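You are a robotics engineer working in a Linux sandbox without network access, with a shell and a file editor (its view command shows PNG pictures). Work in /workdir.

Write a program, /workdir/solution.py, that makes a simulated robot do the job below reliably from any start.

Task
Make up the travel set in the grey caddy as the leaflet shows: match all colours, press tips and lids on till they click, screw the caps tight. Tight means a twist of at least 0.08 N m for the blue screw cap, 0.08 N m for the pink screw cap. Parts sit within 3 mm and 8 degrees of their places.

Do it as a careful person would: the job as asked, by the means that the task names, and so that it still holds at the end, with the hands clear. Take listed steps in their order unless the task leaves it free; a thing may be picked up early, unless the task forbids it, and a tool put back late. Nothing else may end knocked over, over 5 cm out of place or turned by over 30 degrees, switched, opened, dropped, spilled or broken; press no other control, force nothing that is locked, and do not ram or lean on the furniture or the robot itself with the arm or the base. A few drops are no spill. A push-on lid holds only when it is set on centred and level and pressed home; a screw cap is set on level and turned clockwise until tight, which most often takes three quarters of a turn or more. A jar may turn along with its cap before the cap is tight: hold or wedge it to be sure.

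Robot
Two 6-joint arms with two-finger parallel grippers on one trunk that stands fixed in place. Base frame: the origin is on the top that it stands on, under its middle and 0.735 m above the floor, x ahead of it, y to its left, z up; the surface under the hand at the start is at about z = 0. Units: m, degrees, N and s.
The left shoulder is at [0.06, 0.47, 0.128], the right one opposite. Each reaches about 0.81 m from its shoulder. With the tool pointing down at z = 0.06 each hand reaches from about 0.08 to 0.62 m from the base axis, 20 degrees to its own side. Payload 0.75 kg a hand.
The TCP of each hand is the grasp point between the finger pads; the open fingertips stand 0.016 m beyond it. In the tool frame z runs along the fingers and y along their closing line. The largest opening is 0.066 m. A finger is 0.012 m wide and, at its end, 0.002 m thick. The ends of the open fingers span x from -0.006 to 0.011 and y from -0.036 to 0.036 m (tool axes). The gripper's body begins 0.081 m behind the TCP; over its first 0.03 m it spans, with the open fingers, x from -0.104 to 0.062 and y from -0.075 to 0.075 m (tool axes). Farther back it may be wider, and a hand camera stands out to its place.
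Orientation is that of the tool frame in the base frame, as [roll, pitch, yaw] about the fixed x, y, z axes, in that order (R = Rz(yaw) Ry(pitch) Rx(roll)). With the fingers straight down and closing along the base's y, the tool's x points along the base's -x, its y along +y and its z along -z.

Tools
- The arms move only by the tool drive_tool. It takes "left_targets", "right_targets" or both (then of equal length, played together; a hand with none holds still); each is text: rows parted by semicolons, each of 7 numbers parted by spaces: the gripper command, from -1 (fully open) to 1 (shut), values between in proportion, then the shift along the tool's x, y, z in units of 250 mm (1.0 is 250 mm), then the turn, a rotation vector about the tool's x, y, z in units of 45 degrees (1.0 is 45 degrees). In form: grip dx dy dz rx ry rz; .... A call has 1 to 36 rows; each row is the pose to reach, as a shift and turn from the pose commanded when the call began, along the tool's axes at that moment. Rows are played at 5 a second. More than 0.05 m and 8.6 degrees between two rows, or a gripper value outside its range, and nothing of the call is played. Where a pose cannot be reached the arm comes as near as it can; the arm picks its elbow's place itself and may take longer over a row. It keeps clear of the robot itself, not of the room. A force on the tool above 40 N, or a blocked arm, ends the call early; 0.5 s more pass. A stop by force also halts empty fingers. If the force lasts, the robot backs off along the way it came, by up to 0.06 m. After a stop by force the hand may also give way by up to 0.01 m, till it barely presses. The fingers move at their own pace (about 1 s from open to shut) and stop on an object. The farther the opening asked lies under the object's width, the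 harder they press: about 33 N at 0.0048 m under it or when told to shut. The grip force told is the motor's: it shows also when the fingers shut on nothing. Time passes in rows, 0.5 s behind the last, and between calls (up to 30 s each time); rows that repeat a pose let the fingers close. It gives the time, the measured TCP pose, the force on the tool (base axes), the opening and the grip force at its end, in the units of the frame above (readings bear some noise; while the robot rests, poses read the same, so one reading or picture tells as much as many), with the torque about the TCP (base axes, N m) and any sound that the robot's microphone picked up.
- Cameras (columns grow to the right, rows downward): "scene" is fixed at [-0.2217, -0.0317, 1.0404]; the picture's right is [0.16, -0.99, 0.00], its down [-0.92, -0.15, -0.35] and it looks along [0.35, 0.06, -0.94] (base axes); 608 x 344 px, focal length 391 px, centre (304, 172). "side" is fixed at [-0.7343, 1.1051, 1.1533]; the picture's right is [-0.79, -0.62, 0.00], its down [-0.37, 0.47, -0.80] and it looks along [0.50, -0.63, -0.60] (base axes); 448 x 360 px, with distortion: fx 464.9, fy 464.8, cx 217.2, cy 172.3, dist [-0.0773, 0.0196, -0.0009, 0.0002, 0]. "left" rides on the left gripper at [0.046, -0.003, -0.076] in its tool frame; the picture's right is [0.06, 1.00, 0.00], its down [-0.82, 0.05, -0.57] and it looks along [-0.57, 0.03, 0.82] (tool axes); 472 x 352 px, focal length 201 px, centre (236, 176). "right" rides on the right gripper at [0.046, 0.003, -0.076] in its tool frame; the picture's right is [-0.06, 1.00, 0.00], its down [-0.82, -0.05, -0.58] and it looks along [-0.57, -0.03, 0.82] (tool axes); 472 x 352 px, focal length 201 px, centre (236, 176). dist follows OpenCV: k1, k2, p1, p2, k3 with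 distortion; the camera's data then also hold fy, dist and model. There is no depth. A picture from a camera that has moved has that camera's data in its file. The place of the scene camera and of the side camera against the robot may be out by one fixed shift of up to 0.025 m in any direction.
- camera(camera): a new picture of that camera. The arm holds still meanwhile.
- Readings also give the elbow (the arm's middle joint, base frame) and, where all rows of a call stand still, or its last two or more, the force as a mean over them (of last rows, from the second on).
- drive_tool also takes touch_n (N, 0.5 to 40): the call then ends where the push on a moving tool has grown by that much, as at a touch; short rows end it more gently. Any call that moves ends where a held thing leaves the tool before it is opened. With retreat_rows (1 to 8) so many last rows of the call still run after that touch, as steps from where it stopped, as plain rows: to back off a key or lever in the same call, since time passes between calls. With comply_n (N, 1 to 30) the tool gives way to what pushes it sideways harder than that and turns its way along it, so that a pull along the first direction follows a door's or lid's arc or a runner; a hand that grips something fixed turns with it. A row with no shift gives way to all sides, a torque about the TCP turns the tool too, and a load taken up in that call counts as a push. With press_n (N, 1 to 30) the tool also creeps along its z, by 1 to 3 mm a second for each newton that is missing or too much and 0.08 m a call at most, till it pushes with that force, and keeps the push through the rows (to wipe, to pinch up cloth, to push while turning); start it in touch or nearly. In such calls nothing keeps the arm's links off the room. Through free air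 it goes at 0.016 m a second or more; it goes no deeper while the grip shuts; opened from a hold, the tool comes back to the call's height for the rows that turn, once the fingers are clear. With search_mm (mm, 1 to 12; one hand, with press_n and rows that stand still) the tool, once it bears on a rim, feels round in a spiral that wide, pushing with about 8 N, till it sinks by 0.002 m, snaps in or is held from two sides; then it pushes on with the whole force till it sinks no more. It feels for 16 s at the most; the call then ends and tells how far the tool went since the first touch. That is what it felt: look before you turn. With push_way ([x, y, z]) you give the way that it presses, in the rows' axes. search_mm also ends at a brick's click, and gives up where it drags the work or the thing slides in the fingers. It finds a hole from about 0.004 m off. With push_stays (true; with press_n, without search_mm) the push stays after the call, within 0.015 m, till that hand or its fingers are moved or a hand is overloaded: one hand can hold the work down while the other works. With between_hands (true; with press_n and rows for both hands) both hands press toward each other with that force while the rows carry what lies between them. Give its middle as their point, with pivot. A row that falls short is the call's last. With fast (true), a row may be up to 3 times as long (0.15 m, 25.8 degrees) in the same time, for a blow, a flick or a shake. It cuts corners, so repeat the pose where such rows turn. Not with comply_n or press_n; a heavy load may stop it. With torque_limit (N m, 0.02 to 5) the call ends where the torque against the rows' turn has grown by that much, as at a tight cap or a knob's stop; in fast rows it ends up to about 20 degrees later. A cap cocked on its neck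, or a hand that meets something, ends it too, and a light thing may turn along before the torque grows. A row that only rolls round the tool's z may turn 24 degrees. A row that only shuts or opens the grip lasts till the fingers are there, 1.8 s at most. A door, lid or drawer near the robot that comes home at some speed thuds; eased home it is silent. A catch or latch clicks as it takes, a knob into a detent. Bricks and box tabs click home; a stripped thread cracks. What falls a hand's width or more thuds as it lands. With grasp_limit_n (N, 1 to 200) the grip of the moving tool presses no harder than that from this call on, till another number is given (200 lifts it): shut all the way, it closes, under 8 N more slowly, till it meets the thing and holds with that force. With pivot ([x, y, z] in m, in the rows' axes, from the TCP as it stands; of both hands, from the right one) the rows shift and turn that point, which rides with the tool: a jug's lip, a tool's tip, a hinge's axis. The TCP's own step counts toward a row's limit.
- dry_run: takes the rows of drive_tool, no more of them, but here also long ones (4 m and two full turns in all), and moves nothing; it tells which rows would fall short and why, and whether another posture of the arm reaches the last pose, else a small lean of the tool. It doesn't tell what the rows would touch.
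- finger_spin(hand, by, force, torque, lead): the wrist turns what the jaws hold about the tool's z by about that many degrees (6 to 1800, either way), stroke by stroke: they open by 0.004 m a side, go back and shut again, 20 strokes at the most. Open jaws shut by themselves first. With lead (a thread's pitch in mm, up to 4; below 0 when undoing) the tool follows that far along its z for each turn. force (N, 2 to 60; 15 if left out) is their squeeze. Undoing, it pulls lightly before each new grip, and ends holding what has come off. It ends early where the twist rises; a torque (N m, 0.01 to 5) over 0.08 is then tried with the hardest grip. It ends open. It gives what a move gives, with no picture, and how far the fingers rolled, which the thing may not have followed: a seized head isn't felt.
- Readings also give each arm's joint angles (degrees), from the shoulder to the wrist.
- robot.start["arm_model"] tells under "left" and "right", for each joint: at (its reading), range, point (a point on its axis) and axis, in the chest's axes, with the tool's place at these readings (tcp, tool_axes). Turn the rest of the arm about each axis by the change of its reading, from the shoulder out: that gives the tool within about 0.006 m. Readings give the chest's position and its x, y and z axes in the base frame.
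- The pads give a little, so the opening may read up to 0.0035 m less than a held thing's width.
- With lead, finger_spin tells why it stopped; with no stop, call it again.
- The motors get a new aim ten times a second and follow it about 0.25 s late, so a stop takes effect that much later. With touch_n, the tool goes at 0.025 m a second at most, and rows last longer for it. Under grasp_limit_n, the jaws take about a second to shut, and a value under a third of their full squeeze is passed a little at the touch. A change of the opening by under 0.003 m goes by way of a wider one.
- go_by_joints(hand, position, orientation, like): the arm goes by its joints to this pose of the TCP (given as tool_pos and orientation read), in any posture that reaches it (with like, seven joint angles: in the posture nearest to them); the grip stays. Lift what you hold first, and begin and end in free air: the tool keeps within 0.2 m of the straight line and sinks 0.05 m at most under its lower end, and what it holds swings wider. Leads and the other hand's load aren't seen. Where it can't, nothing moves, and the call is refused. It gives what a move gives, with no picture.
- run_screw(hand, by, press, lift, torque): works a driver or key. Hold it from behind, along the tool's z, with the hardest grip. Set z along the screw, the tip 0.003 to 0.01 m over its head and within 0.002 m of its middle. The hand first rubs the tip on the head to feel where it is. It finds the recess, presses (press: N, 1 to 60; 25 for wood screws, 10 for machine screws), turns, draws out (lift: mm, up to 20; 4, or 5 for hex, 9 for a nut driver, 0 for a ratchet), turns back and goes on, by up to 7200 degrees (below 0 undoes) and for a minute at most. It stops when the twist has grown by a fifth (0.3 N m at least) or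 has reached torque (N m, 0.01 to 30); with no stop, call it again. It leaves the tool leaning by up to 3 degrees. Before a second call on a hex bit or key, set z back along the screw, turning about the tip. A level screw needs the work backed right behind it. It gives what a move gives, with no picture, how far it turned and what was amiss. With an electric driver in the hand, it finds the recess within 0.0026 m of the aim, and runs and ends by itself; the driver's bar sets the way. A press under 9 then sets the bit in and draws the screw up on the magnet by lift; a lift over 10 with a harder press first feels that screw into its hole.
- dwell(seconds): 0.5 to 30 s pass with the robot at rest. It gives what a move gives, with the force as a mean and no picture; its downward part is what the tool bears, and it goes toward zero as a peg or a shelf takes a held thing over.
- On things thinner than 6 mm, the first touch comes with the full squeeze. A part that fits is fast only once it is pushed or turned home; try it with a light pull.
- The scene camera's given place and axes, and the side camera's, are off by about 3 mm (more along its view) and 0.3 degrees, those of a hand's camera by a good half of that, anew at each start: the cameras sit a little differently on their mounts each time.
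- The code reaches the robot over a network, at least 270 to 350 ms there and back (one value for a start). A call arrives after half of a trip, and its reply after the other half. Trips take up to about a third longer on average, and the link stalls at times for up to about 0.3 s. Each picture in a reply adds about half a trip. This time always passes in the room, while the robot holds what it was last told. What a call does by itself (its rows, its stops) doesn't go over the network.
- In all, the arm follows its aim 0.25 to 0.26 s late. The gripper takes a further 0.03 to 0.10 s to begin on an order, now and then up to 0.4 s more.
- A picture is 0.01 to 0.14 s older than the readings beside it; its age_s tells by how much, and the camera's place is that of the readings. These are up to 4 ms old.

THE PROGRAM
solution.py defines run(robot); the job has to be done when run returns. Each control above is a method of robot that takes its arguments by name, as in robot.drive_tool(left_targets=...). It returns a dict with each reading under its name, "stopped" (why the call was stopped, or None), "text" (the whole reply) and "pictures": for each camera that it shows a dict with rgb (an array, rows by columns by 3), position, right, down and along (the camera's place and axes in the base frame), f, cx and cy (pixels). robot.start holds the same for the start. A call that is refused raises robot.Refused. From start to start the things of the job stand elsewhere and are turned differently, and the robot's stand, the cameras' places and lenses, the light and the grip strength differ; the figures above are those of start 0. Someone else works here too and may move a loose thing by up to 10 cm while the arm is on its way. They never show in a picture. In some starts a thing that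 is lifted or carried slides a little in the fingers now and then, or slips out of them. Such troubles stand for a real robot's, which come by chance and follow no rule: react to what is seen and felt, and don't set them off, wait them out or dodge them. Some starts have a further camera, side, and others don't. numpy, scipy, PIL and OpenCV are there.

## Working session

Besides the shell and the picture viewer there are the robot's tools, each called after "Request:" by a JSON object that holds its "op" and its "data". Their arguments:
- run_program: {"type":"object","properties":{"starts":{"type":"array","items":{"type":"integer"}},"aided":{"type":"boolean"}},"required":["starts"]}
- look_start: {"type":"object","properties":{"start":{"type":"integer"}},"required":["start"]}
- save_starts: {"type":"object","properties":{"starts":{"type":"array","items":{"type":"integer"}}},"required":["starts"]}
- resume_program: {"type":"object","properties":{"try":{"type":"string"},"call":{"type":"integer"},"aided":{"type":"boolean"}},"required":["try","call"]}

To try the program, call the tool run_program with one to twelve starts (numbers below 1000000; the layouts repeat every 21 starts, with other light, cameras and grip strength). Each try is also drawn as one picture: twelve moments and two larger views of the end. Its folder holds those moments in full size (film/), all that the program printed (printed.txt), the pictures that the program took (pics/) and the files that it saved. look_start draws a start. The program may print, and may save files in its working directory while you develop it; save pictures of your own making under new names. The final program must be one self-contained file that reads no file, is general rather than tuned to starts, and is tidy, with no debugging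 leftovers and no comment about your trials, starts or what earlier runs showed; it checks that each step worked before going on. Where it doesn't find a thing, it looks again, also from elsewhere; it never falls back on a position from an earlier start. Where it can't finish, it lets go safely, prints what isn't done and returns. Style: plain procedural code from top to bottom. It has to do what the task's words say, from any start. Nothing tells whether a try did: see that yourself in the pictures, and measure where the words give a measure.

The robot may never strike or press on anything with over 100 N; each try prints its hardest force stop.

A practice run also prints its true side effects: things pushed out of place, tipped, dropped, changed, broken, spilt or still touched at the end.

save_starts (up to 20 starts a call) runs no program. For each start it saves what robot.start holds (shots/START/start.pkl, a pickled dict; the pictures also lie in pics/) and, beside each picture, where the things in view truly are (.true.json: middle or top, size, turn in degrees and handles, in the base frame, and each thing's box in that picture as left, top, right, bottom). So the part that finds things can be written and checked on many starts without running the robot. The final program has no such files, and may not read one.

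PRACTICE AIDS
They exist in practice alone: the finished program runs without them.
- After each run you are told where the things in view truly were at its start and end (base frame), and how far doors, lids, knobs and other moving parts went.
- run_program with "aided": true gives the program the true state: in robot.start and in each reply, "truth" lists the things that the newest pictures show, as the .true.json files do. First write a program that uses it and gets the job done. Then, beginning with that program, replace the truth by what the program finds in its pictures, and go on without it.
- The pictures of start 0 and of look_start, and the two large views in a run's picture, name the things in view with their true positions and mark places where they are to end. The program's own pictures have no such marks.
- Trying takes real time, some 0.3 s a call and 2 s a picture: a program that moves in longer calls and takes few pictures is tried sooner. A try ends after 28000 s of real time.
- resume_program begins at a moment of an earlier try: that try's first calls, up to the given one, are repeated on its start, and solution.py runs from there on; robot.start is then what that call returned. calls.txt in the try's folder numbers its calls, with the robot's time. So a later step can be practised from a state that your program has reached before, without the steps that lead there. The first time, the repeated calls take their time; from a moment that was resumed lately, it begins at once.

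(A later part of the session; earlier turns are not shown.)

```bash
cd /workdir && wc -l src/*.py && cat build.sh && cat src/1_geom.py src/2_shapes.py
```

```text
   161 src/1_geom.py
   193 src/2_shapes.py
   295 src/3_move.py
   209 src/4_see.py
   364 src/5_find.py
   182 src/6_plan.py
   570 src/7_handle.py
   156 src/9_run.py
  2130 total
#!/bin/bash
# usage: build.sh [extra files]  -> solution.py
cd /workdir; cat src/[0-9]_*.py "$@" > solution.py; python -m py_compile solution.py && wc -l solution.py
"""Makes up the lens travel set in its caddy.

Poses are 4 x 4 matrices in the base frame, in metres; the tables of shapes are in millimetres.
"""
import cv2
import numpy as np
from scipy.optimize import least_squares
from scipy.spatial.transform import Rotation

MM = 0.001
DEG = np.pi / 180
X, Y, Z = 0, 1, 2
UP = np.array([0, 0, 1.0])


# ---------------------------------------------------------------- poses

def pose(rotation=np.eye(3), position=(0, 0, 0)):
    rotation, position = np.asarray(rotation, float), np.asarray(position, float)
    result = np.zeros(np.broadcast_shapes(rotation.shape[:-2], position.shape[:-1]) + (4, 4))
    result[..., :3, :3] = rotation
    result[..., :3, 3] = position
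    result[..., 3, 3] = 1
    return result


def shift(x=0, y=0, z=0):
    return pose(position=np.stack(np.broadcast_arrays(x, y, z), -1))


def turn(axis, angle):
    result = pose(position=np.zeros(np.shape(angle) + (3,)))
    i, j = (axis + 1) % 3, (axis + 2) % 3
    result[..., i, i] = result[..., j, j] = np.cos(angle)
    result[..., j, i] = np.sin(angle)
    result[..., i, j] = -np.sin(angle)
    return result


def inverse(frame):
    back = np.swapaxes(frame[..., :3, :3], -1, -2)
    return pose(back, -(back @ frame[..., :3, 3:])[..., 0])


def rotated(frame, vectors):
    return np.asarray(vectors, float) @ np.swapaxes(frame[..., :3, :3], -1, -2)


def mapped(frame, points):
    origin = frame[..., :3, 3]
    return rotated(frame, points) + (origin if np.ndim(points) == 1 else origin[..., None, :])


def nudged(frame, step):
    """The frame shifted by step[:3] and turned about its origin by step[3:], in the outer axes."""
    step = np.asarray(step, float)
    spin = Rotation.from_rotvec(step[..., 3:].reshape(-1, 3)).as_matrix().reshape(step.shape[:-1] + (3, 3))
    return pose(spin @ frame[..., :3, :3], frame[..., :3, 3] + step[..., :3])


def offset(frame, base):
    """The step that nudges base into frame."""
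    spin = Rotation.from_matrix(frame[:3, :3] @ base[:3, :3].T).as_rotvec()
    return np.r_[frame[:3, 3] - base[:3, 3], spin]


def length(vectors):
    return np.linalg.norm(vectors, axis=-1)


def unit(vectors):
    return vectors / (length(vectors)[..., None] + 1e-12)


def lean(frame):
    return np.arccos(np.clip(frame[..., 2, 2], -1, 1))


def heading(frame):
    return np.arctan2(frame[..., 1, 0] - frame[..., 0, 1], frame[..., 0, 0] + frame[..., 1, 1])


def raised(frame, height):
    return shift(z=height) @ frame


def upright(frame):
    return pose(position=frame[:3, 3]) @ turn(Z, heading(frame))


def pointing_down(x, y, z, yaw, pitch=0, roll=0):
    return shift(x, y, z) @ turn(Z, yaw * DEG) @ turn(Y, pitch * DEG) @ turn(X, roll * DEG) @ turn(Y, np.pi)


# ---------------------------------------------------------------- arms

HANDS = ('left', 'right')
SIDE = {'left': 1.0, 'right': -1.0}
SHOULDER = {hand: np.array([0.06, 0.47 * SIDE[hand], 0.128]) for hand in HANDS}
ELBOW, FOREARM, HAND_LENGTH = (0.05955, 0.3), 0.3, 0.1998
JOINT_RANGE = np.array([[-170, -95, 14, -120, 10, -171], [170, 66, 172, 120, 123, 171]]) * DEG
TOOL_SKEW = -0.0008


def links(hand, q):
    """Frames of the upper arm, forearm, forearm end, wrist and tool."""
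    q, sense = np.asarray(q, float), -SIDE[hand]
    upper = shift(*SHOULDER[hand]) @ turn(Z, sense * q[..., 0]) @ turn(Y, q[..., 1])
    fore = upper @ shift(ELBOW[0], 0, ELBOW[1]) @ turn(Y, q[..., 2])
    end = fore @ shift(z=FOREARM) @ turn(Z, sense * q[..., 3])
    wrist = end @ turn(Y, q[..., 4])
    tool = wrist @ turn(Z, sense * (q[..., 5] - TOOL_SKEW)) @ shift(z=HAND_LENGTH) @ turn(Y, TOOL_SKEW)
    return upper, fore, end, wrist, tool


def forward(hand, q):
    return links(hand, q)[4]


def backward(hand, tool):
    """Joint angles for a tool pose; NaN where it is out of reach."""
    sense = -SIDE[hand]
    wrist = tool @ turn(Y, -TOOL_SKEW) @ shift(z=-HAND_LENGTH)
    at = wrist[..., :3, 3] - SHOULDER[hand]
    bearing, radius = np.arctan2(at[..., 1], at[..., 0]), length(at[..., :2])
    upper, crook = np.hypot(*ELBOW), np.arctan2(*ELBOW)
    cosine = (length(at) ** 2 - upper ** 2 - FOREARM ** 2) / (2 * upper * FOREARM)
    bend = np.arccos(np.where(abs(cosine) <= 1, cosine, np.nan))
    q1 = np.arctan2(radius, at[..., 2]) - np.arctan2(FOREARM * np.sin(bend), upper + FOREARM * cosine) - crook
    rest = inverse(turn(Z, bearing) @ turn(Y, q1 + bend + crook)) @ wrist
    return np.stack([sense * bearing, q1, bend + crook, sense * np.arctan2(rest[..., 1, 2], rest[..., 0, 2]),
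                     lean(rest), sense * np.arctan2(rest[..., 2, 1], -rest[..., 2, 0]) + TOOL_SKEW], -1)


def within_range(q, spare=0.0):
    return np.all((q >= JOINT_RANGE[0] + spare) & (q <= JOINT_RANGE[1] - spare), -1)


def joint_axes(hand, q):
    """Axis of each joint and a point on it."""
    upper, fore, end, wrist, _ = links(hand, q)
    sense = -SIDE[hand]
    axes = [np.broadcast_to([0, 0, sense], upper.shape[:-2] + (3,)), upper[..., :3, 1], fore[..., :3, 1],
            sense * fore[..., :3, 2], wrist[..., :3, 1], sense * wrist[..., :3, 2]]
    return np.stack(axes, -2), np.stack([f[..., :3, 3] for f in (upper, upper, fore, end, end, end)], -2)


def jacobian(hand, q, point):
    axes, origins = joint_axes(hand, q)
    return np.vstack([np.cross(axes, point - origins).T, axes.T])


def weight_torques(hand, q):
    upper, fore, _, wrist, tool = links(hand, q)
    axes, origins = joint_axes(hand, q)
    torques = np.zeros(np.shape(q))
    for mass, frame, centre, last in ((0.8, upper, (0.04, 0, 0.204), 1), (0.74, fore, (0, 0, 0.18), 2),
                                      (0.12, wrist, (0, 0, 0.045), 4), (0.68, tool, (-0.02, 0, -0.1), 5)):
        moments = np.cross(mapped(frame, centre)[..., None, :] - origins, [0, 0, -9.81 * mass])
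        torques += (moments * axes).sum(-1) * (np.arange(6) <= last)
    return torques


# ---------------------------------------------------------------- shapes

# How an edge shows: the mix of red, green and blue that is higher on its inner side (none: any step in brightness).
EDGE_MIX = {'blue': (-1, 0, 1), 'pink': (0.8, -1.2, 0.4), 'green': (-0.7, 1.2, -0.5), 'yellow': (0.5, 0.6, -1.1),
            'wood': (1, 0, -1), 'white': (0.3, 0.3, 0.4), 'dark': (-0.35, -0.35, -0.35), 'any': (0, 0, 0)}


def piece(profile, colour=None, core=(0, 0), at=(0, 0), marks=None, solid=True, hull=True):
    """A body swept round a rounded rectangle, whose straight sides have the half lengths core.

    The profile lists (corner radius, height[, share of the core]), outward along the bottom, up, and inward over
    the top. Its outline shows in colour; marks tells how the rims at some points of the profile show.
    """
    profile = np.array([(*point, 1)[:3] for point in profile], float)
    marks = marks or {}
    blocks = [(*at, *np.multiply(core, max(a[2], b[2]) if a[2] == b[2] else (a[2] + b[2]) / 2), a[0], b[0], a[1], b[1])
              for a, b in zip(profile, profile[1:]) if solid and b[1] > a[1]]
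    if not colour and not marks:
        return {'blocks': np.reshape(blocks, (-1, 8)) * MM}
    spacing = max(3.0, max(core) / 9)
    rings, ring_marks = [], []
    for k, (a, b) in enumerate(zip(profile, profile[1:])):
        span = np.hypot(b[0] - a[0] + (b[2] - a[2]) * max(core), b[1] - a[1])
        cuts = int(np.ceil(span / spacing)) if colour else 1
        rings += [a + (b - a) * i / cuts for i in range(cuts)]
        ring_marks += [marks.get(k, '')] + [''] * (cuts - 1)
    rings = np.array(rings + [profile[-1]])
    arc = 4 if max(core) else 8 if profile[:, 0].max() > 4.5 else 4
    anchors, rays = [], []
    for quarter, signs in enumerate(((1, 1), (-1, 1), (-1, -1), (1, -1))):
        corner, following = np.multiply(core, signs), np.multiply(core, (-signs[1], signs[0]))
        cuts = int(np.ceil(length(following - corner) / spacing))
        anchors += [corner] * arc + [corner + (following - corner) * i / cuts for i in range(cuts)]
        rays += [(quarter + i / arc) * np.pi / 2 for i in range(arc)] + [(quarter + 1) * np.pi / 2] * cuts
    rays = np.stack([np.cos(rays), np.sin(rays), np.zeros(len(rays))], -1)
    grid = np.c_[anchors, np.zeros(len(rays))] * rings[:, 2, None, None] + rays * rings[:, 0, None, None] * (1 + 0.2 / arc ** 2)
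    grid = (grid + np.c_[np.tile(at, (len(rings), 1)), rings[:, 1]][:, None]) * MM
    ahead = np.roll(grid, -1, 1)
    areas = np.cross(ahead[1:] - grid[:-1], grid[1:] - ahead[:-1]) / 2
    normals = unit(areas)
    count, outlined = len(rays), bool(colour and hull)
    rim_mix = np.repeat(np.array([EDGE_MIX[mark or colour or 'any'] for mark in ring_marks[1:]], float)[:, None], count, 1)
    rim_convex = (normals[:-1] * unit(grid[2:] - grid[1:-1])).sum(-1) < -0.02
    rim_rule = np.where(np.array(ring_marks[1:])[:, None] != '', 2, rim_convex * outlined)
    before = np.roll(normals, 1, 1)
    side_rule = ((before * unit((ahead - grid)[1:] + (ahead - grid)[:-1])).sum(-1) < -0.02) * outlined
    rims = [(grid + ahead)[1:-1] / 2, (ahead - grid)[1:-1], normals[:-1], normals[1:],
            np.broadcast_to(rays, rim_mix.shape), rim_mix, rim_rule[..., None]]
    sides = [(grid[1:] + grid[:-1]) / 2, grid[1:] - grid[:-1], normals, before, normals,
             np.broadcast_to(EDGE_MIX[colour or 'any'], normals.shape), side_rule[..., None]]
    edges = np.vstack([np.concatenate(columns, -1).reshape(-1, 19) for columns in (rims, sides)])
    edges = edges[(edges[:, 18] > 0) & (length(edges[:, 3:6]) > 1e-5)]
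    skin = np.concatenate([(grid[1:] + grid[:-1] + ahead[1:] + ahead[:-1]) / 4, areas], -1).reshape(-1, 6)
    return {'blocks': np.reshape(blocks, (-1, 8)) * MM, 'edges': edges, 'colour': colour, 'points': grid.reshape(-1, 3),
            'skin': skin[length(skin[:, 3:]) > 1e-9]}


def slab(width, depth, bottom, top, radius=0.5, at=(0, 0), **looks):
    return piece([(0, bottom, 0), (radius, bottom), (radius, top), (0, top, 0)],
                 core=(width / 2 - radius, depth / 2 - radius), at=at, **looks)


def post(radius, bottom, top, at=(0, 0), **looks):
    return slab(2 * radius, 2 * radius, bottom, top, radius, at, **looks)


def patch(width, depth, radius, height, at, mark):
    """A painted patch, or the mouth of a pocket, on a level face."""
    return piece([(radius + 0.4, height), (radius, height), (radius - 0.4, height)],
                 core=(width / 2 - radius, depth / 2 - radius), at=at, marks={1: mark}, solid=False)


def shape(*pieces):
    """Blocks (what is solid), edges (what a fit follows), skin (what shows in its colour) and hull (outermost points) of a thing."""
    blocks = np.vstack([p['blocks'] for p in pieces])
    reach = blocks[:, 2:4] + blocks[:, 4:6].max(1, keepdims=True)
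    low = np.r_[(blocks[:, :2] - reach).min(0), blocks[:, 6].min()]
    high = np.r_[(blocks[:, :2] + reach).max(0), blocks[:, 7].max()]
    result = {'blocks': blocks, 'centre': (low + high) / 2, 'half': (high - low) / 2,
              'edges': np.vstack([p.get('edges', np.zeros((0, 19))) for p in pieces])}
    for coloured in (p for p in pieces if p.get('colour') not in (None, 'any')):
        total = np.cumsum(length(coloured['skin'][:, 3:]))
        picks = coloured['skin'][np.searchsorted(total, np.sort(np.arange(1, 241) * 0.6180339 % 1) * total[-1])]
        points = np.vstack([p['points'] for p in pieces if 'points' in p])
        extremes = (points @ np.random.default_rng(0).normal(0, 1, (3, 200))).argmax(0)
        result.update(colour=coloured['colour'], skin=np.c_[picks[:, :3], unit(picks[:, 3:]) * total[-1] / len(picks)],
                      hull=np.vstack([points[np.unique(extremes)], picks[::5, :3]]))
    return result


CADDY_TOP, BOARD_TOP = 28, 8
POCKETS = {'blue bottle': (-56, 24), 'pink bottle': (-2, 24), 'case': (-29, -26), 'mirror': (52, 26),
           'applicator': (52, -24)}
DOTS = {'blue': (-56, 45, 4), 'pink': (-2, 45, 4), 'white': (-71, -26, 3.5), 'green': (13, -26, 3.5)}
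WELLS = {'green lid': (18, 0), 'white lid': (-18, 0)}
RING = [(11.9, 8), (11.8, 8), (11.8, 17), (10, 17), (10, 8), (9.9, 8)]

SHAPES = {
    'table': shape(slab(3000, 3000, -100, 0)),
    'wall': shape(slab(3000, 200, 0, 1500)),
    'mast foot': shape(post(52, 0, 36), post(43, 36, 75), post(30, 75, 112)),
    'mast': shape(post(26, 0, 490), post(95, 520, 690, (75, 0))),
    'left base': shape(slab(228, 216, 0, 84, 97, (-3, 0)), post(53, 84, 165), slab(220, 190, 0, 84, 70, (-90, 0))),
    'leaflet': shape(slab(424, 304, -160, 0, at=(0, 150), marks={2: 'any'}),
                     slab(112, 69, -0.1, 0, 5, at=(102, 49.5), colour='dark')),
    'caddy': shape(slab(170, 104, 0, CADDY_TOP, 8, marks={2: 'any'}),
                   patch(26.7, 26.7, 2, CADDY_TOP, POCKETS['blue bottle'], 'dark'),
                   patch(26.7, 26.7, 2, CADDY_TOP, POCKETS['pink bottle'], 'dark'),
                   patch(71, 33, 2, CADDY_TOP, POCKETS['case'], 'dark'),
                   patch(48.8, 4.7, 1, CADDY_TOP, POCKETS['mirror'], 'dark'),
                   patch(13, 13, 6.5, CADDY_TOP, POCKETS['applicator'], 'dark'),
                   *[patch(2 * r, 2 * r, r, CADDY_TOP, (x, y), colour) for colour, (x, y, r) in DOTS.items()]),
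    'left board': shape(slab(190, 200, 0, BOARD_TOP, colour='wood'), post(9, 8, 20, (0, 65)),
                        post(9, 8, 14, (0, 0)), post(9, 8, 14, (0, -65))),
    'right board': shape(slab(170, 200, 0, BOARD_TOP, colour='wood'), slab(52, 16, 8, 22, at=(0, 66)),
                         slab(10, 25, 8, 13, at=(8, -64)), slab(10, 25, 8, 13, at=(-36, -64))),
    'case': shape(slab(70, 32, 0, 8, 6, marks={2: 'white'}), piece(RING, 'green', at=WELLS['green lid'], marks={1: 'green', 4: 'pink'}),
                  piece(RING, at=WELLS['white lid'], marks={2: 'white', 3: 'dark'})),
    'green lid': shape(post(14.5, 0, 11.5, colour='green')),
    'white lid': shape(post(14.5, 0, 11.5, colour='any', marks={2: 'white'}), piece([(14.5, 11.5), (0, 11.5)], 'white', hull=False)),
    'mirror': shape(slab(48, 4, 0, 58, colour='dark')),
    'applicator': shape(piece([(0, 0), (5.95, 0), (5.95, 43.2), (2.8, 50), (2.8, 55), (5.6, 60), (0, 60)], 'yellow')),
}
SHAPES['right base'] = SHAPES['left base']
for _colour in ('blue', 'pink'):
    SHAPES[_colour + ' bottle'] = shape(
        piece([(0, 0, 0), (3.9, 0), (4.9, 1), (4.9, 46.3), (7.8, 54, 0), (7.8, 66, 0), (4.6, 66, 0), (4.6, 62, 0)], _colour,
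              core=(8, 8), marks={6: 'dark'}))
    SHAPES[_colour + ' tip'] = shape(
        piece([(0, 0), (3.6, 0), (4.3, 1), (4.3, 7), (7.4, 7), (7.4, 9.5), (5.2, 9.5), (4.6, 17.5), (1.6, 24), (0, 24)], _colour))
    SHAPES[_colour + ' cap'] = shape(piece([(8.1, 3), (8.1, 0), (11.4, 0), (11.4, 30.7), (0, 30.7)], _colour, marks={1: 'dark'}))

FURNITURE = {
    'table': pose(), 'wall': shift(0, -0.695, 0), 'mast foot': pose(), 'mast': shift(0, 0, 0.105) @ turn(Y, -19 * DEG),
    'left base': shift(*SHOULDER['left'][:2], 0), 'right base': shift(*SHOULDER['right'][:2], 0),
}
LEAFLET_PANEL = shift(0, -0.0965, 0) @ turn(X, 62 * DEG)

# Where things stand now.
place = {}


def depth_outside(name, frame, points):
    """Signed distance of the points from a thing's blocks."""
    blocks = SHAPES[name]['blocks']
    local = mapped(inverse(frame), points)[..., None, :]
    dx, dy = (abs(local[..., k] - blocks[:, k]) - blocks[:, 2 + k] for k in (X, Y))
    up = np.clip((local[..., Z] - blocks[:, 6]) / (blocks[:, 7] - blocks[:, 6]), 0, 1)
    side = np.hypot(np.maximum(dx, 0), np.maximum(dy, 0)) + np.minimum(np.maximum(dx, dy), 0)
    side -= blocks[:, 4] + (blocks[:, 5] - blocks[:, 4]) * up
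    dz = np.maximum(blocks[:, 6] - local[..., Z], local[..., Z] - blocks[:, 7])
    return (np.hypot(np.maximum(side, 0), np.maximum(dz, 0)) + np.minimum(np.maximum(side, dz), 0)).min(-1)


def distance(points, things, limit):
    """Distance of the points from the nearest of the things, up to the limit."""
    flat = points.reshape(-1, 3)
    result = np.full(len(flat), limit)
    low, high = flat.min(0, initial=9), flat.max(0, initial=-9)
    for name, frame in things.items():
        middle = mapped(frame, SHAPES[name]['centre'])
        half = abs(frame[:3, :3]) @ SHAPES[name]['half'] + limit
        if (middle - half > high).any() or (middle + half < low).any():
            continue
        near = np.flatnonzero(abs(flat[:, Z] - middle[Z]) < half[Z])
        near = near[(abs(flat[near, Y] - middle[Y]) < half[Y]) & (abs(flat[near, X] - middle[X]) < half[X])]
        result[near] = np.minimum(result[near], depth_outside(name, frame, flat[near]))
    return result.reshape(points.shape[:-1])


def all_but(*names):
    return {name: frame for name, frame in place.items() if name not in names}


def finger_balls():
    """Balls (x, y beyond the pad, z, radius) that fill one finger."""
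    balls = [(x, 20, -70, 14) for x in (-9, 9)]
    for back in (1, 4, 8, 13, 20, 28, 38, 50, 61):
        inner, outer = 0.09 * back, np.interp(back, (0, 10, 31, 50, 66), (2, 6.5, 15, 19, 21))
        radius = (outer - inner) / 2
        balls += [(x, inner + radius, 16 - back, radius)
                  for x in np.linspace(-2.5 - 0.36 * back + radius, 7.5 + 0.38 * back - radius, 4)]
    return np.array(balls) * MM


FINGER_BALLS = finger_balls()
HAND_BALLS = np.array([(x, y, -92, 16) for x in (-9, 9) for y in (-63, -42, -21, 0, 21, 42, 63)]
                      + [(x, y, z, 23) for x, z in ((-86, -116), (-66, -126)) for y in (-9, 9)]
                      + [(48, 0, -78, 16), (-42, 0, -130, 18), (-6, 0, -120, 36), (0, 0, -160, 40), (0, 0, -200, 42)]) * MM
UPPER_BALLS = np.array([(0, 0, z, 32) for z in (80, 130, 180, 230)] + [(x, y, 298, 42) for x in (10, 60) for y in (-24, 24)]) * MM
FORE_BALLS = np.array([(0, 0, z, 42) for z in (50, 100, 150, 200, 250)]) * MM
```

```bash
cd /workdir && cat src/3_move.py
```

```text
# ---------------------------------------------------------------- moving

OPEN = 0.066
# The fingers and what they hold cross the table above this height, clear of any part.
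SAFE_HEIGHT = 0.105
STIFFNESS = np.array([43, 250, 230, 10, 55, 10.0])
FRICTION_BAND = np.array([0.3, 0.6, 0.38, 0.12, 0.12, 0.4]) * DEG
FLEX = np.array([0, -0.01, -0.06, -0.17, -0.17, 0]) * DEG

# Per hand: q (joints as read), aim (joints as commanded), width, error and flex (true joints less those read),
# base (the arm's shift on its stand), mount (the camera on the tool), part (what it holds) and hold (that part's pose in the tool frame).
arms = {}
session = {}


class Trouble(Exception):
    """A step cannot go on as planned."""


def true_joints(hand, q):
    return q + arms[hand]['error'] + arms[hand]['flex'] * weight_torques(hand, q)


def tool_pose(hand, q=None):
    return arms[hand]['base'] @ forward(hand, true_joints(hand, arms[hand]['q'] if q is None else q))


def joints_for(hand, tool):
    """The readings at which the tool truly has this pose."""
    q = backward(hand, inverse(arms[hand]['base']) @ tool) - arms[hand]['error']
    return q - arms[hand]['flex'] * weight_torques(hand, q)


def read_pose(reply, hand):
    return pose(Rotation.from_euler('xyz', reply[hand + '_orientation'], degrees=True).as_matrix(), reply[hand + '_tool_pos'])


def listen(reply):
    session['heard'] += ''.join(line for line in reply['text'].splitlines() if line.startswith('heard'))
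    return reply


def note(reply):
    for hand in HANDS:
        arm = arms[hand]
        q = backward(hand, read_pose(reply, hand))
        coarse = np.delete(reply[hand + '_joint angles'], 2) * DEG
        arm['q'] = q if (abs(q - coarse) < 2 * DEG).all() else coarse
        arm['width'], arm['push'] = reply[hand + '_grip_width'], reply[hand + '_ft_force'][Z]
        arm['twist'] = -read_pose(reply, hand)[:3, Z] @ reply[hand + '_torque']
        arm['sure'] &= not reply['stopped']
        if arm['part']:
            place[arm['part']] = tool_pose(hand) @ arm['hold']
    return listen(reply)


def resting_aim(hand, q, way):
    """The command that brings the soft joints to rest at q when they come along the given way."""
    sag = (np.array([0, -0.7, 0.55, 0, 0, 0]) + [0, 0.235, 0, 0, 0, 0] * weight_torques(hand, q)) * DEG
    return q - sag + arms[hand]['bias'] + FRICTION_BAND * np.clip(way / (0.03 * DEG), -1, 1)


def renew_aim(hand):
    """Rows count from the commanded pose; where that is not surely known, it is set anew."""
    arm = arms[hand]
    arm['bias'] = np.zeros(6)
    arm['aim'] = resting_aim(hand, arm['q'], 0)
    tool = forward(hand, arm['aim'])
    try:
        note(session['robot'].go_by_joints(hand=hand, position=tool[:3, 3].tolist(), like=np.insert(arm['q'] / DEG, 2, 0).tolist(),
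                                           orientation=Rotation.from_matrix(tool[:3, :3]).as_euler('xyz', degrees=True).tolist()))
        arm['sure'] = True
    except session['robot'].Refused:
        pass


def as_rows(hand, start, aims, openings):
    steps = inverse(forward(hand, start)) @ forward(hand, aims)
    grips = np.clip(1 - 2 * np.broadcast_to(openings, len(aims)) / OPEN, -1, 1)
    rows = np.c_[grips, steps[:, :3, 3] / 0.25, Rotation.from_matrix(steps[:, :3, :3]).as_rotvec(degrees=True) / 45]
    return ';'.join(' '.join('%.6f' % value for value in row) for row in rows)


def holding(hand):
    return arms[hand]['width'] > 0.4 * arms[hand]['grip']


def play(hand, aims, opening=None, fast=False):
    """Drives the hand through these commands, one a row where the steps allow it."""
    arm = arms[hand]
    if opening is not None:
        arm['opening'] = opening
    if not within_range(np.array(aims), -2 * DEG).all() or abs(np.diff([arm['aim'], *aims], axis=0)).max() > 60 * DEG:
        raise Trouble('the %s arm cannot reach there' % hand)
    stride, swing = (0.13, 24 * DEG) if fast else (0.04, 8.2 * DEG)
    rows = []
    for last, aim in zip([arm['aim'], *aims], aims):
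        step = offset(forward(hand, aim), forward(hand, last))
        rows += list(np.linspace(last, aim, 2 + int(max(length(step[:3]) / stride, length(step[3:]) / swing)))[1:])
    for first in range(0, len(rows), 36):
        batch = np.array(rows[first:first + 36])
        try:
            reply = note(session['robot'].drive_tool(**{hand + '_targets': as_rows(hand, arm['aim'], batch, arm['opening'])}, fast=fast))
        except session['robot'].Refused as refusal:
            raise Trouble('the %s arm refused a move: %s' % (hand, refusal))
        arm['aim'] = batch[-1]
        if reply['stopped'] or 'out of reach' in reply['text']:
            arm.update(aim=resting_aim(hand, arm['q'], 0), sure=False)
            raise Trouble('the %s arm was stopped: %s' % (hand, reply['stopped'] or 'out of reach'))
        if arm['part'] and not holding(hand):
            raise Trouble('the %s has slipped out' % arm['part'])


def stay(hand, opening=None):
    play(hand, [arms[hand]['aim']], opening)


def rows_along(hand, corners, stride, swing):
    """Commands along straight joint moves, with the tool's steps under stride and swing, easing into each corner."""
    aims = []
    for a, b in zip(corners, corners[1:]):
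        share = np.linspace(0, 1, 41)
        tools = forward(hand, a + (b - a) * share[:, None])
        turns = Rotation.from_matrix(np.swapaxes(tools[:-1, :3, :3], 1, 2) @ tools[1:, :3, :3]).magnitude()
        effort = np.maximum(length(np.diff(tools[:, :3, 3], axis=0)) / stride, turns / swing)
        effort = np.r_[0, np.cumsum(np.maximum(effort, abs(b - a).max() / 40 / (1.5 * swing)) + 1e-9)]
        count = int(np.ceil(effort[-1] + 0.2))
        marks = np.r_[np.arange(1, count + 1) / count * max(effort[-1] - 0.2, 0.8 * effort[-1]), effort[-1]]
        aims += list(a + (b - a) * np.interp(marks, effort, share)[:, None])
    return aims


def body_balls(hand, q, opening):
    """Centres and radii of balls that fill the arm at these joint angles; the fingers' come first."""
    upper, fore, _, _, tool = links(hand, q)
    finger = FINGER_BALLS + [0, opening / 2, 0, 0]
    groups = ((tool, np.vstack([finger, finger * [1, -1, 1, 1], HAND_BALLS])), (fore, FORE_BALLS), (upper, UPPER_BALLS))
    return (np.concatenate([mapped(frame, balls[:, :3]) for frame, balls in groups], -2),
            np.concatenate([balls[:, 3] for _, balls in groups]))


def other_hand(hand):
    return HANDS[1 - HANDS.index(hand)]


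def clearance(hand, q, opening, things, load=None, limit=0.03):
    """Least gap, up to the limit, that the arm and its load (name, pose in the tool) leave to the things at each row of q."""
    q = np.atleast_2d(q)
    centres, radii = body_balls(hand, true_joints(hand, q), opening)
    centres, small = centres + arms[hand]['base'][:3, 3], radii < 0.02
    others = {name: frame for name, frame in things.items() if name != hand + ' base'}
    gaps = [distance(centres[:, group], others, limit + radii[group].max()) - radii[group] for group in (small, ~small)]
    if load:
        gaps.append(distance(mapped(tool_pose(hand, q) @ load[1], SHAPES[load[0]]['hull']), others, limit))
    return np.minimum(np.hstack(gaps).min(1), limit)


def self_clearance(hand, q, opening, other_q, limit=0.03):
    """The same for the arm's own base and upper arm and for the other arm, which the robot shuns by its own readings."""
    centres, radii = body_balls(hand, np.atleast_2d(q), opening)
    far_centres, far_radii = body_balls(other_hand(hand), other_q, OPEN)
    own, on_hand = hand + ' base', 2 * len(FINGER_BALLS) + len(HAND_BALLS)
    big, far_big, bulk = radii > 0.007, far_radii > 0.007, slice(on_hand - len(HAND_BALLS), on_hand - 2)
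    gaps = [distance(centres[:, :on_hand], {own: place[own]}, limit + 0.045) - radii[:on_hand] + 0.003,
            (length(centres[:, big, None] - far_centres[far_big]) - far_radii[far_big]).min(-1) - radii[big] - 0.02,
            (length(centres[:, bulk, None] - centres[:, None, -len(UPPER_BALLS):]) - UPPER_BALLS[:, 3]).min(-1) - radii[bulk]]
    return np.minimum(np.hstack(gaps).min(1), limit)


def load_of(hand):
    return (arms[hand]['part'], arms[hand]['hold']) if arms[hand]['part'] else None


def plan_path(hand, start, goal, opening):
    """Corners of a free way in joint space, or None."""
    load, things, other_q = load_of(hand), all_but(arms[hand]['part']), arms[other_hand(hand)]['q']
    ends = np.array([start, goal])
    end_points = tool_pose(hand, ends)[:, :3, 3]

    def gaps(q):
        return np.array([clearance(hand, q, opening, things, load), self_clearance(hand, q, opening, other_q),
                         clearance(hand, q, opening, {'table': shift(z=SAFE_HEIGHT - 0.03)}, load)])

    end_gaps = gaps(ends)
    if end_gaps[:2, 1].min() < 0:
        return None

    def free(a, b, margin):
        count = int(np.ceil((abs(b - a) * [0.5, 0.55, 0.45, 0.25, 0.25, 0.12]).sum() / 0.015)) + 1
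        q = np.linspace(a, b, count + 1)
        away = length(tool_pose(hand, q)[:, None, :3, 3] - end_points)
        return (gaps(q) >= np.minimum(margin, (end_gaps[:, None] - 0.003 + 0.12 * away).min(-1))).all()

    def lifted(q, rise, back=0.0):
        tool = tool_pose(hand, q)
        inward = unit(SHOULDER[hand] - tool[:3, 3]) * [1, 1, 0]
        return joints_for(hand, shift(*(inward * back + [0, 0, rise])) @ tool)

    if free(start, goal, 0.025):
        return [start, goal]
    middle = (start + goal) / 2
    routes = [[lifted(middle, rise, back)] for rise, back in ((0.05, 0), (0.1, 0.03), (0.08, 0.1))]
    for height, back in ((0.13, 0), (0.17, 0.02), (0.22, 0.05)):
        first, last = ([lifted(q, height - point[Z], back)] * (point[Z] < height).item() for q, point in zip(ends, end_points))
        routes += [first + last, first + [lifted(middle, height - tool_pose(hand, middle)[Z, 3], 0.1)] + last]
    rng = np.random.default_rng(0)
    for _ in range(80):
        first, last = ([lifted(q, rng.uniform(0.03, 0.14), rng.uniform(0, 0.06))] * rng.integers(2) for q in ends)
        via = start + (goal - start) * rng.uniform(0, 1, 6) + rng.normal(0, 10 * DEG, 6) * [1, 1, 1, 0, 1, 1]
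        routes.append(first + [lifted(via, rng.uniform(0.14, 0.26) - tool_pose(hand, via)[Z, 3], rng.uniform(0, 0.14))] + last)
    for margin, some in ((0.02, routes[:20]), (0.01, routes)):
        for vias in some:
            corners = [start] + vias + [goal]
            if vias and within_range(np.array(vias)).all() and all(free(a, b, margin) for a, b in zip(corners, corners[1:])):
                return corners
    return None


def travel(hand, goal, opening=None):
    """Goes to these joint readings by a free way."""
    arm = arms[hand]
    if not arm['sure']:
        renew_aim(hand)
    width = arm['width'] if opening is None else max(opening, arm['width'])
    corners = plan_path(hand, arm['q'], goal, width) if within_range(goal) else None
    if corners is None:
        raise Trouble('there is no free way for the %s arm' % hand)
    arm['bias'] = np.zeros(6)
    aims = [arm['aim']] + [resting_aim(hand, b, b - a) for a, b in zip(corners, corners[1:])]
    play(hand, rows_along(hand, aims, 0.06 if arm['part'] else 0.075, 19 * DEG) + aims[-1:], opening, fast=True)
    arm['sure'] &= bool((abs(arm['q'] - goal) < 2.5 * DEG).all())


def follow(hand, q, opening=None, free=True):
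    """Takes the joints through these readings; in free air it learns from where they come to rest."""
    arm = arms[hand]
    start = arm['q']
    ways = np.diff(np.vstack([start, q]), axis=0) * len(q)
    aims = list(resting_aim(hand, q, ways))
    arm['target'] = q[-1]
    play(hand, aims + aims[-1:], opening)
    if free:
        moved = (abs(ways[-1]) > 0.03 * DEG) & (abs(q[-1] - arm['q']) < 1.5 * DEG)
        arm['bias'] = arm['bias'] + 0.55 * moved * (q[-1] - arm['q'])


def glide(hand, goal, speed=0.06, opening=None, free=True):
    """Moves the tool straight to the goal."""
    start = tool_pose(hand)
    step = offset(goal, start)
    count = int(np.ceil(max(length(step[:3]) / (0.2 * speed), length(step[3:]) / (5 * DEG), 1)))
    q = joints_for(hand, nudged(start, step * np.linspace(0, 1, count + 1)[:, None]))
    follow(hand, arms[hand]['q'] + q[1:] - q[0], opening, free)


def trim(hand, goal, point, tolerance, tries=4):
    """Brings a point that rides with the tool (in the tool frame) close to its place at the goal."""
    for _ in range(tries):
        tool = tool_pose(hand)
        miss = mapped(goal, point) - mapped(tool, point)
        dbg('    trim', miss / MM, offset(goal, tool)[3:] / DEG)
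        if length(miss * [1, 1, 0.5]) < tolerance and length(offset(goal, tool)[3:]) < 1.3 * DEG or arms[hand]['push'] > 9:
            break
        glide(hand, goal, 0.04)


def give(hand, frame, force):
    """How far the soft joints let the frame, which rides with the tool, yield to a force."""
    slopes = jacobian(hand, arms[hand]['q'], frame[:3, 3])
    return slopes @ (slopes[:3].T @ force / STIFFNESS)


def bear(hand, frame, force, rows):
    """Takes the held part toward this pose, and so far beyond that it pushes there with the force."""
    arm = arms[hand]
    q = joints_for(hand, frame @ inverse(arm['hold']))
    q = q + jacobian(hand, arm['q'], frame[:3, 3])[:3].T @ force / STIFFNESS
    aims = resting_aim(hand, np.linspace(arm['target'], q, rows + 1)[[*range(1, rows + 1), rows]], 3 * (q - arm['target']) / rows)
    arm['target'] = q
    play(hand, aims)


def home(hand):
    return joints_for(hand, pointing_down(0.27, 0.40 * SIDE[hand], 0.2, -20 * SIDE[hand]))


def parked(hand):
    return length(tool_pose(hand)[:3, 3] - tool_pose(hand, home(hand))[:3, 3]) < 0.05


def park(hand):
    if not parked(hand):
        travel(hand, home(hand))
```

```bash
cd /workdir && cat src/4_see.py
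```

```text
# ---------------------------------------------------------------- seeing

# A finger's outline as its hand's camera sees it: x, y beyond the pad, z.
FINGER_OUTLINE = np.array([(-1.2, 0, 15.5), (7.2, 0, 15.5), (7.2, 2, 15.5), (25.5, 19, -36), (32, 90, -49), (-13, 90, -62),
                           (-13, 8, -64), (-24, 7.5, -56), (-25, 6.7, -51)]) * MM
# Hue (degrees), its tolerance, and the least and greatest saturation of each colour.
TINTS = {'blue': (213, 22, 0.3, 1.2), 'pink': (329, 38, 0.17, 1.2), 'green': (143, 34, 0.2, 1.2),
         'yellow': (53, 11, 0.52, 1.2), 'wood': (36, 16, 0.18, 0.62)}
RAY_STEPS = np.r_[1:10, np.geomspace(10.5, 260, 24)] * MM


def camera_pose(picture):
    u, _, v = np.linalg.svd(np.array([picture['right'], picture['down'], picture['along']], float).T)
    return pose(u @ v, picture['position'])


def camera_of(view):
    return tool_pose(view['hand'], view['q']) @ arms[view['hand']]['mount']


def pixels(view, local):
    return local[..., :2] / np.maximum(local[..., 2:], 1e-3) * view['focal'] + view['middle']


def sample(image, at, outside=0, method=cv2.INTER_LINEAR):
    """The image's values at these pixels."""
    flat = np.clip(at, -99, 9999).reshape(-1, 2).astype(np.float32)
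    padded = np.vstack([flat, np.zeros((-len(flat) % 512 + 512, 2), np.float32)]).reshape(-1, 512, 2)
    values = cv2.remap(image, padded, None, method, borderValue=(outside,) * 4)
    return values.reshape(-1, *image.shape[2:])[:len(flat)].reshape(at.shape[:-1] + image.shape[2:])


def prepare(view):
    """Works out all that follows from the picture and the present calibration."""
    arm = arms[view['hand']]
    view['camera'] = camera_of(view)
    view['tool'] = tool_pose(view['hand'], view['q'])
    view['rgb'] = np.minimum(view['raw'] * arm['balance'], 255).astype(np.float32)
    fingers = np.zeros(view['rgb'].shape[:2], np.uint8)
    for side in (1, -1):
        outline = (FINGER_OUTLINE + [0, view['width'] / 2, 0]) * [1, side, 1]
        cv2.fillPoly(fingers, [np.round(pixels(view, mapped(inverse(arm['mount']), outline))).astype(np.int32)], 1)
    rim = cv2.dilate(fingers, np.ones((19, 19), np.uint8)) * (view['raw'].max(2) < 70)
    view['fingers'] = cv2.dilate(np.maximum(cv2.erode(fingers, np.ones((3, 3), np.uint8)), rim), np.ones((3, 3), np.uint8))
    view['tones'] = {}
    return view


def joints_in_picture(view):
    """The joint readings at the moment of the picture; the arm may have crept since its last reply."""
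    arm = arms[view['hand']]
    if 'camera shift' not in arm:
        return view['q']
    return backward(view['hand'], inverse(arm['camera shift']) @ view['given'] @ inverse(arm['given mount']))


def look(hand):
    picture = listen(session['robot'].camera(camera=hand))['pictures'][hand]
    arm = arms[hand]
    view = {'hand': hand, 'q': arm['q'], 'given': camera_pose(picture), 'width': arm['width'], 'raw': picture['rgb'],
            'focal': picture['f'], 'middle': np.array([picture['cx'], picture['cy']]) - 0.5}
    view['q'] = arm['q'] = joints_in_picture(view)
    if arm['part']:
        place[arm['part']] = tool_pose(hand) @ arm['hold']
    return prepare(view)


def learn_mount(hand, views):
    """A picture gives its camera's place as tool pose, mount and one fixed shift; this finds the last two."""
    views = [view for view in views if view['hand'] == hand]
    tools, cameras = forward(hand, np.array([view['q'] for view in views])), np.array([view['given'] for view in views])
    matrix = np.vstack([np.c_[tool[:3, :3], np.eye(3)] for tool in tools] + [np.c_[np.zeros((3, 3)), 0.1 * np.eye(3)]])
    values = np.linalg.lstsq(matrix, np.r_[(cameras - tools)[:, :3, 3].ravel(), 0, 0, 0], rcond=None)[0]
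    mount = pose(Rotation.from_matrix((inverse(tools) @ cameras)[:, :3, :3]).mean().as_matrix(), values[:3])
    arms[hand].update({'mount': mount, 'given mount': mount, 'camera shift': shift(*values[3:])})
    for view in views:
        view['q'] = joints_in_picture(view)


def tone(view, colour):
    """For each pixel: up to 1 where it has this colour, down to -1 where it has not."""
    if colour not in view['tones']:
        smooth = cv2.GaussianBlur(view['rgb'], (0, 0), 0.6)
        hue, saturation, value = cv2.split(cv2.cvtColor(smooth, cv2.COLOR_RGB2HSV))
        if colour in TINTS:
            middle, spread, least, most = TINTS[colour]
            terms = [(spread - abs((hue - middle + 180) % 360 - 180)) / 5, (saturation - least) / 0.06,
                     (most - saturation) / 0.06, (value - 35) / 15]
        else:
            grey = (view['fingers'] == 0) & (saturation < 0.15) & (value > 80)
            grey = (grey & (value > 0.75 * np.median(np.r_[value[grey], 190]))).astype(np.float32)
            warm = np.log(value + 10) + 1.5 * (smooth[..., 0] - smooth[..., 2]) / (value + 10) * (colour == 'white')
            small = [cv2.GaussianBlur(image[::4, ::4], (0, 0), 8) for image in (grey * warm + 0.0053, grey + 0.001)]
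            lighter = warm - cv2.resize(small[0] / small[1], value.shape[::-1])
            terms = {'white': [np.maximum((lighter - 0.1) / 0.15, np.minimum((value - 245) / 10, 0.1)), (0.17 - saturation) / 0.04],
                     'dark': [(-0.45 - lighter) / 0.12, (0.45 - saturation) / 0.1]}[colour]
        view['tones'][colour] = np.clip(np.min(terms, 0), -1, 1).astype(np.float32)
    return view['tones'][colour]


def behind_fingers(view, points, at):
    between = abs(mapped(inverse(view['tool']), points)[..., Y]) < view['width'] / 2 + 0.002
    covered = sample(view['fingers'], at, 2, cv2.INTER_NEAREST)
    return (covered == 2) | ((covered == 1) & ~between)


def hidden(view, points, things):
    """Whether one of the things stands between each point and the camera."""
    sight = view['camera'][:3, 3] - points
    steps = np.minimum(RAY_STEPS, length(sight)[:, None])
    return (distance(points[:, None] + unit(sight)[:, None] * steps[..., None], things, 0.0) < -0.4 * MM).any(1)


def edges_in_view(name, frame, view, things):
    """The edges of a thing that should show: points on it, pixels, outward normals, colour mixes and weights."""
    edges = SHAPES[name]['edges']
    sight = mapped(inverse(frame), view['camera'][:3, 3]) - edges[:, :3]
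    first, second = ((edges[:, k:k + 3] * sight).sum(1) > 0 for k in (6, 9))
    edges = edges[np.where(edges[:, 18] == 2, first | second, first != second)]
    outward = np.where(edges[:, 18:] == 2, edges[:, 12:15], unit(edges[:, 6:9] + edges[:, 9:12]))
    seen = inverse(view['camera']) @ frame
    at, ahead, out = (pixels(view, mapped(seen, edges[:, :3] + step)) for step in (0, edges[:, 3:6], outward * 1e-4))
    normals = unit((ahead - at)[:, ::-1] * [1, -1])
    normals *= np.where((normals * (out - at)).sum(1) < 0, -1, 1)[:, None]
    points = mapped(frame, edges[:, :3])
    keep = mapped(seen, edges[:, :3])[:, Z] > 0.02
    for step in (-2.5, 2.5):
        keep &= ~behind_fingers(view, points, at + step * normals)
    keep[keep] = ~hidden(view, points[keep], {**things, name: frame})
    return edges[keep, :3], at[keep], normals[keep], edges[keep, 15:18], np.minimum(length(ahead - at)[keep] / 2, 1.5)


def find_edges(view, at, normals, mixes, reach):
    """How far along its normal each edge truly lies, and how distinct it is there."""
    steps = np.arange(-reach - 1.5, reach + 1.6, 0.5)
    line = at[:, None] + steps[:, None] * normals[:, None]
    along = normals[:, None, ::-1] * [0.7, -0.7]
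    colours = sum(sample(view['rgb'], line + k * along, 0, cv2.INTER_CUBIC) for k in (-1, 0, 1)) / 3
    drops = (2 * (colours[:, 1:-3] - colours[:, 3:-1]) + colours[:, :-4] - colours[:, 4:]) / 4
    slope = np.where(mixes.any(1)[:, None], (drops * mixes[:, None]).sum(2), abs(drops.mean(2)))
    before, peak, after = slope[:, :-2], slope[:, 1:-1], slope[:, 2:]
    steps = steps[3:-3]
    merit = np.sqrt(np.clip(peak - 3, 0, 40)) * np.exp(-(steps / reach) ** 2) * (peak >= before) * (peak >= after)
    best = np.arange(len(at)), merit.argmax(1)
    fine = 0.25 * (before[best] - after[best]) / np.minimum(before[best] - 2 * peak[best] + after[best], -1e-6)
    return steps[best[1]] + np.clip(fine, -0.5, 0.5), np.clip(peak[best] / 14, 0, 1) * (merit[best] > 0)


def hollowness(view, face, bore, rim, things):
    """Above zero where a round face, which looks along its z, shows a dark bore within its rim; the clearer, the farther from zero."""
    sight = mapped(inverse(face), view['camera'][:3, 3])
    ring = rotated(turn(Z, np.arange(0, 360, 15) * DEG), [MM, 0, 0])
    brightness = []
    for radius in (0.55 * bore, (bore + rim) / 2):
        points = mapped(face, ring * radius + 0.5 * MM * UP)
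        at = pixels(view, mapped(inverse(view['camera']), points))
        shown = ~behind_fingers(view, points, at) & ~hidden(view, points, things)
        if shown.mean() < 0.6 or unit(sight)[Z] < 0.3:
            return 0
        brightness.append(np.median(sample(view['rgb'], at[shown]).max(1)) + 1)
    dbg('    hollow', brightness[0] / brightness[1], unit(sight)[Z], length(sight) / MM)
    return np.clip((0.86 - brightness[0] / brightness[1]) / 0.12, -1, 1) * unit(sight)[Z] * (0.1 / length(sight)) ** 2


def edge_on(name, frame, view):
    """Whether the thing is the mirror and the camera stands in its plane, so that nothing within that plane can be judged."""
    return name == 'mirror' and abs(mapped(inverse(frame), view['camera'][:3, 3])[Y]) < 0.03


def fit(name, expected, views, spread, pivot=None, start=None, reaches=(5, 3, 2, 1.5), things=None):
    """Fits a thing to the edges in the views.

    It may move from the expected pose by about spread: mm along and degrees about the axes of pivot. Gives the
    pose, the share of its edges that were found, their number, and what they tell about the move.
    """
    pivot = pose(position=expected[:3, 3]) if pivot is None else pivot
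    things = all_but(name) if things is None else things
    stiffness = np.diag(1 / (np.array(spread) * [MM, MM, MM, DEG, DEG, DEG]) ** 2)
    home_pose = inverse(pivot) @ expected
    move = pose() if start is None else inverse(pivot) @ start @ inverse(home_pose)
    for reach in reaches:
        found = []
        for view in views:
            points, at, normals, mixes, sizes = edges_in_view(name, pivot @ move @ home_pose, view, things)
            along, strength = find_edges(view, at, normals, mixes, reach)
            found.append((view, mapped(home_pose, points), at + along[:, None] * normals, normals, sizes, strength))
        for _ in range(3):
            information, pull, matched, total = np.zeros((6, 6)), np.zeros(6), 0.0, 1e-6
            for view, points, at, normals, sizes, strength in found:
                seen = inverse(view['camera']) @ pivot
                levers = rotated(move, points)
                local = mapped(seen, levers + move[:3, 3])
                misses = ((pixels(view, local) - at) * normals).sum(1)
                slopes = np.c_[normals, -(normals * local[:, :2]).sum(1) / local[:, 2]] * view['focal'] / local[:, 2:]
                slopes = slopes @ seen[:3, :3]
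                rows = np.c_[slopes, np.cross(levers, slopes)]
                if edge_on(name, expected, view):
                    across = np.outer(home_pose[:3, Y], home_pose[:3, Y])
                    rows = np.c_[rows[:, :3] @ across, rows[:, 3:] - rows[:, 3:] @ across]
                weights = sizes * strength / (1 + (misses / (0.3 * reach)) ** 2) / 0.5 ** 2
                information += rows.T @ (rows * weights[:, None])
                pull += rows.T @ (weights * misses)
                matched += (sizes * (strength > 0.3) * (abs(misses) < 0.8)).sum()
                total += sizes.sum()
            move = nudged(move, -np.linalg.solve(information + stiffness, pull + stiffness @ offset(move, pose())))
    return {'pose': pivot @ move @ home_pose, 'share': matched / total, 'count': matched, 'total': total, 'information': information,
            'move': offset(move, pose()) / [MM, MM, MM, DEG, DEG, DEG]}
```

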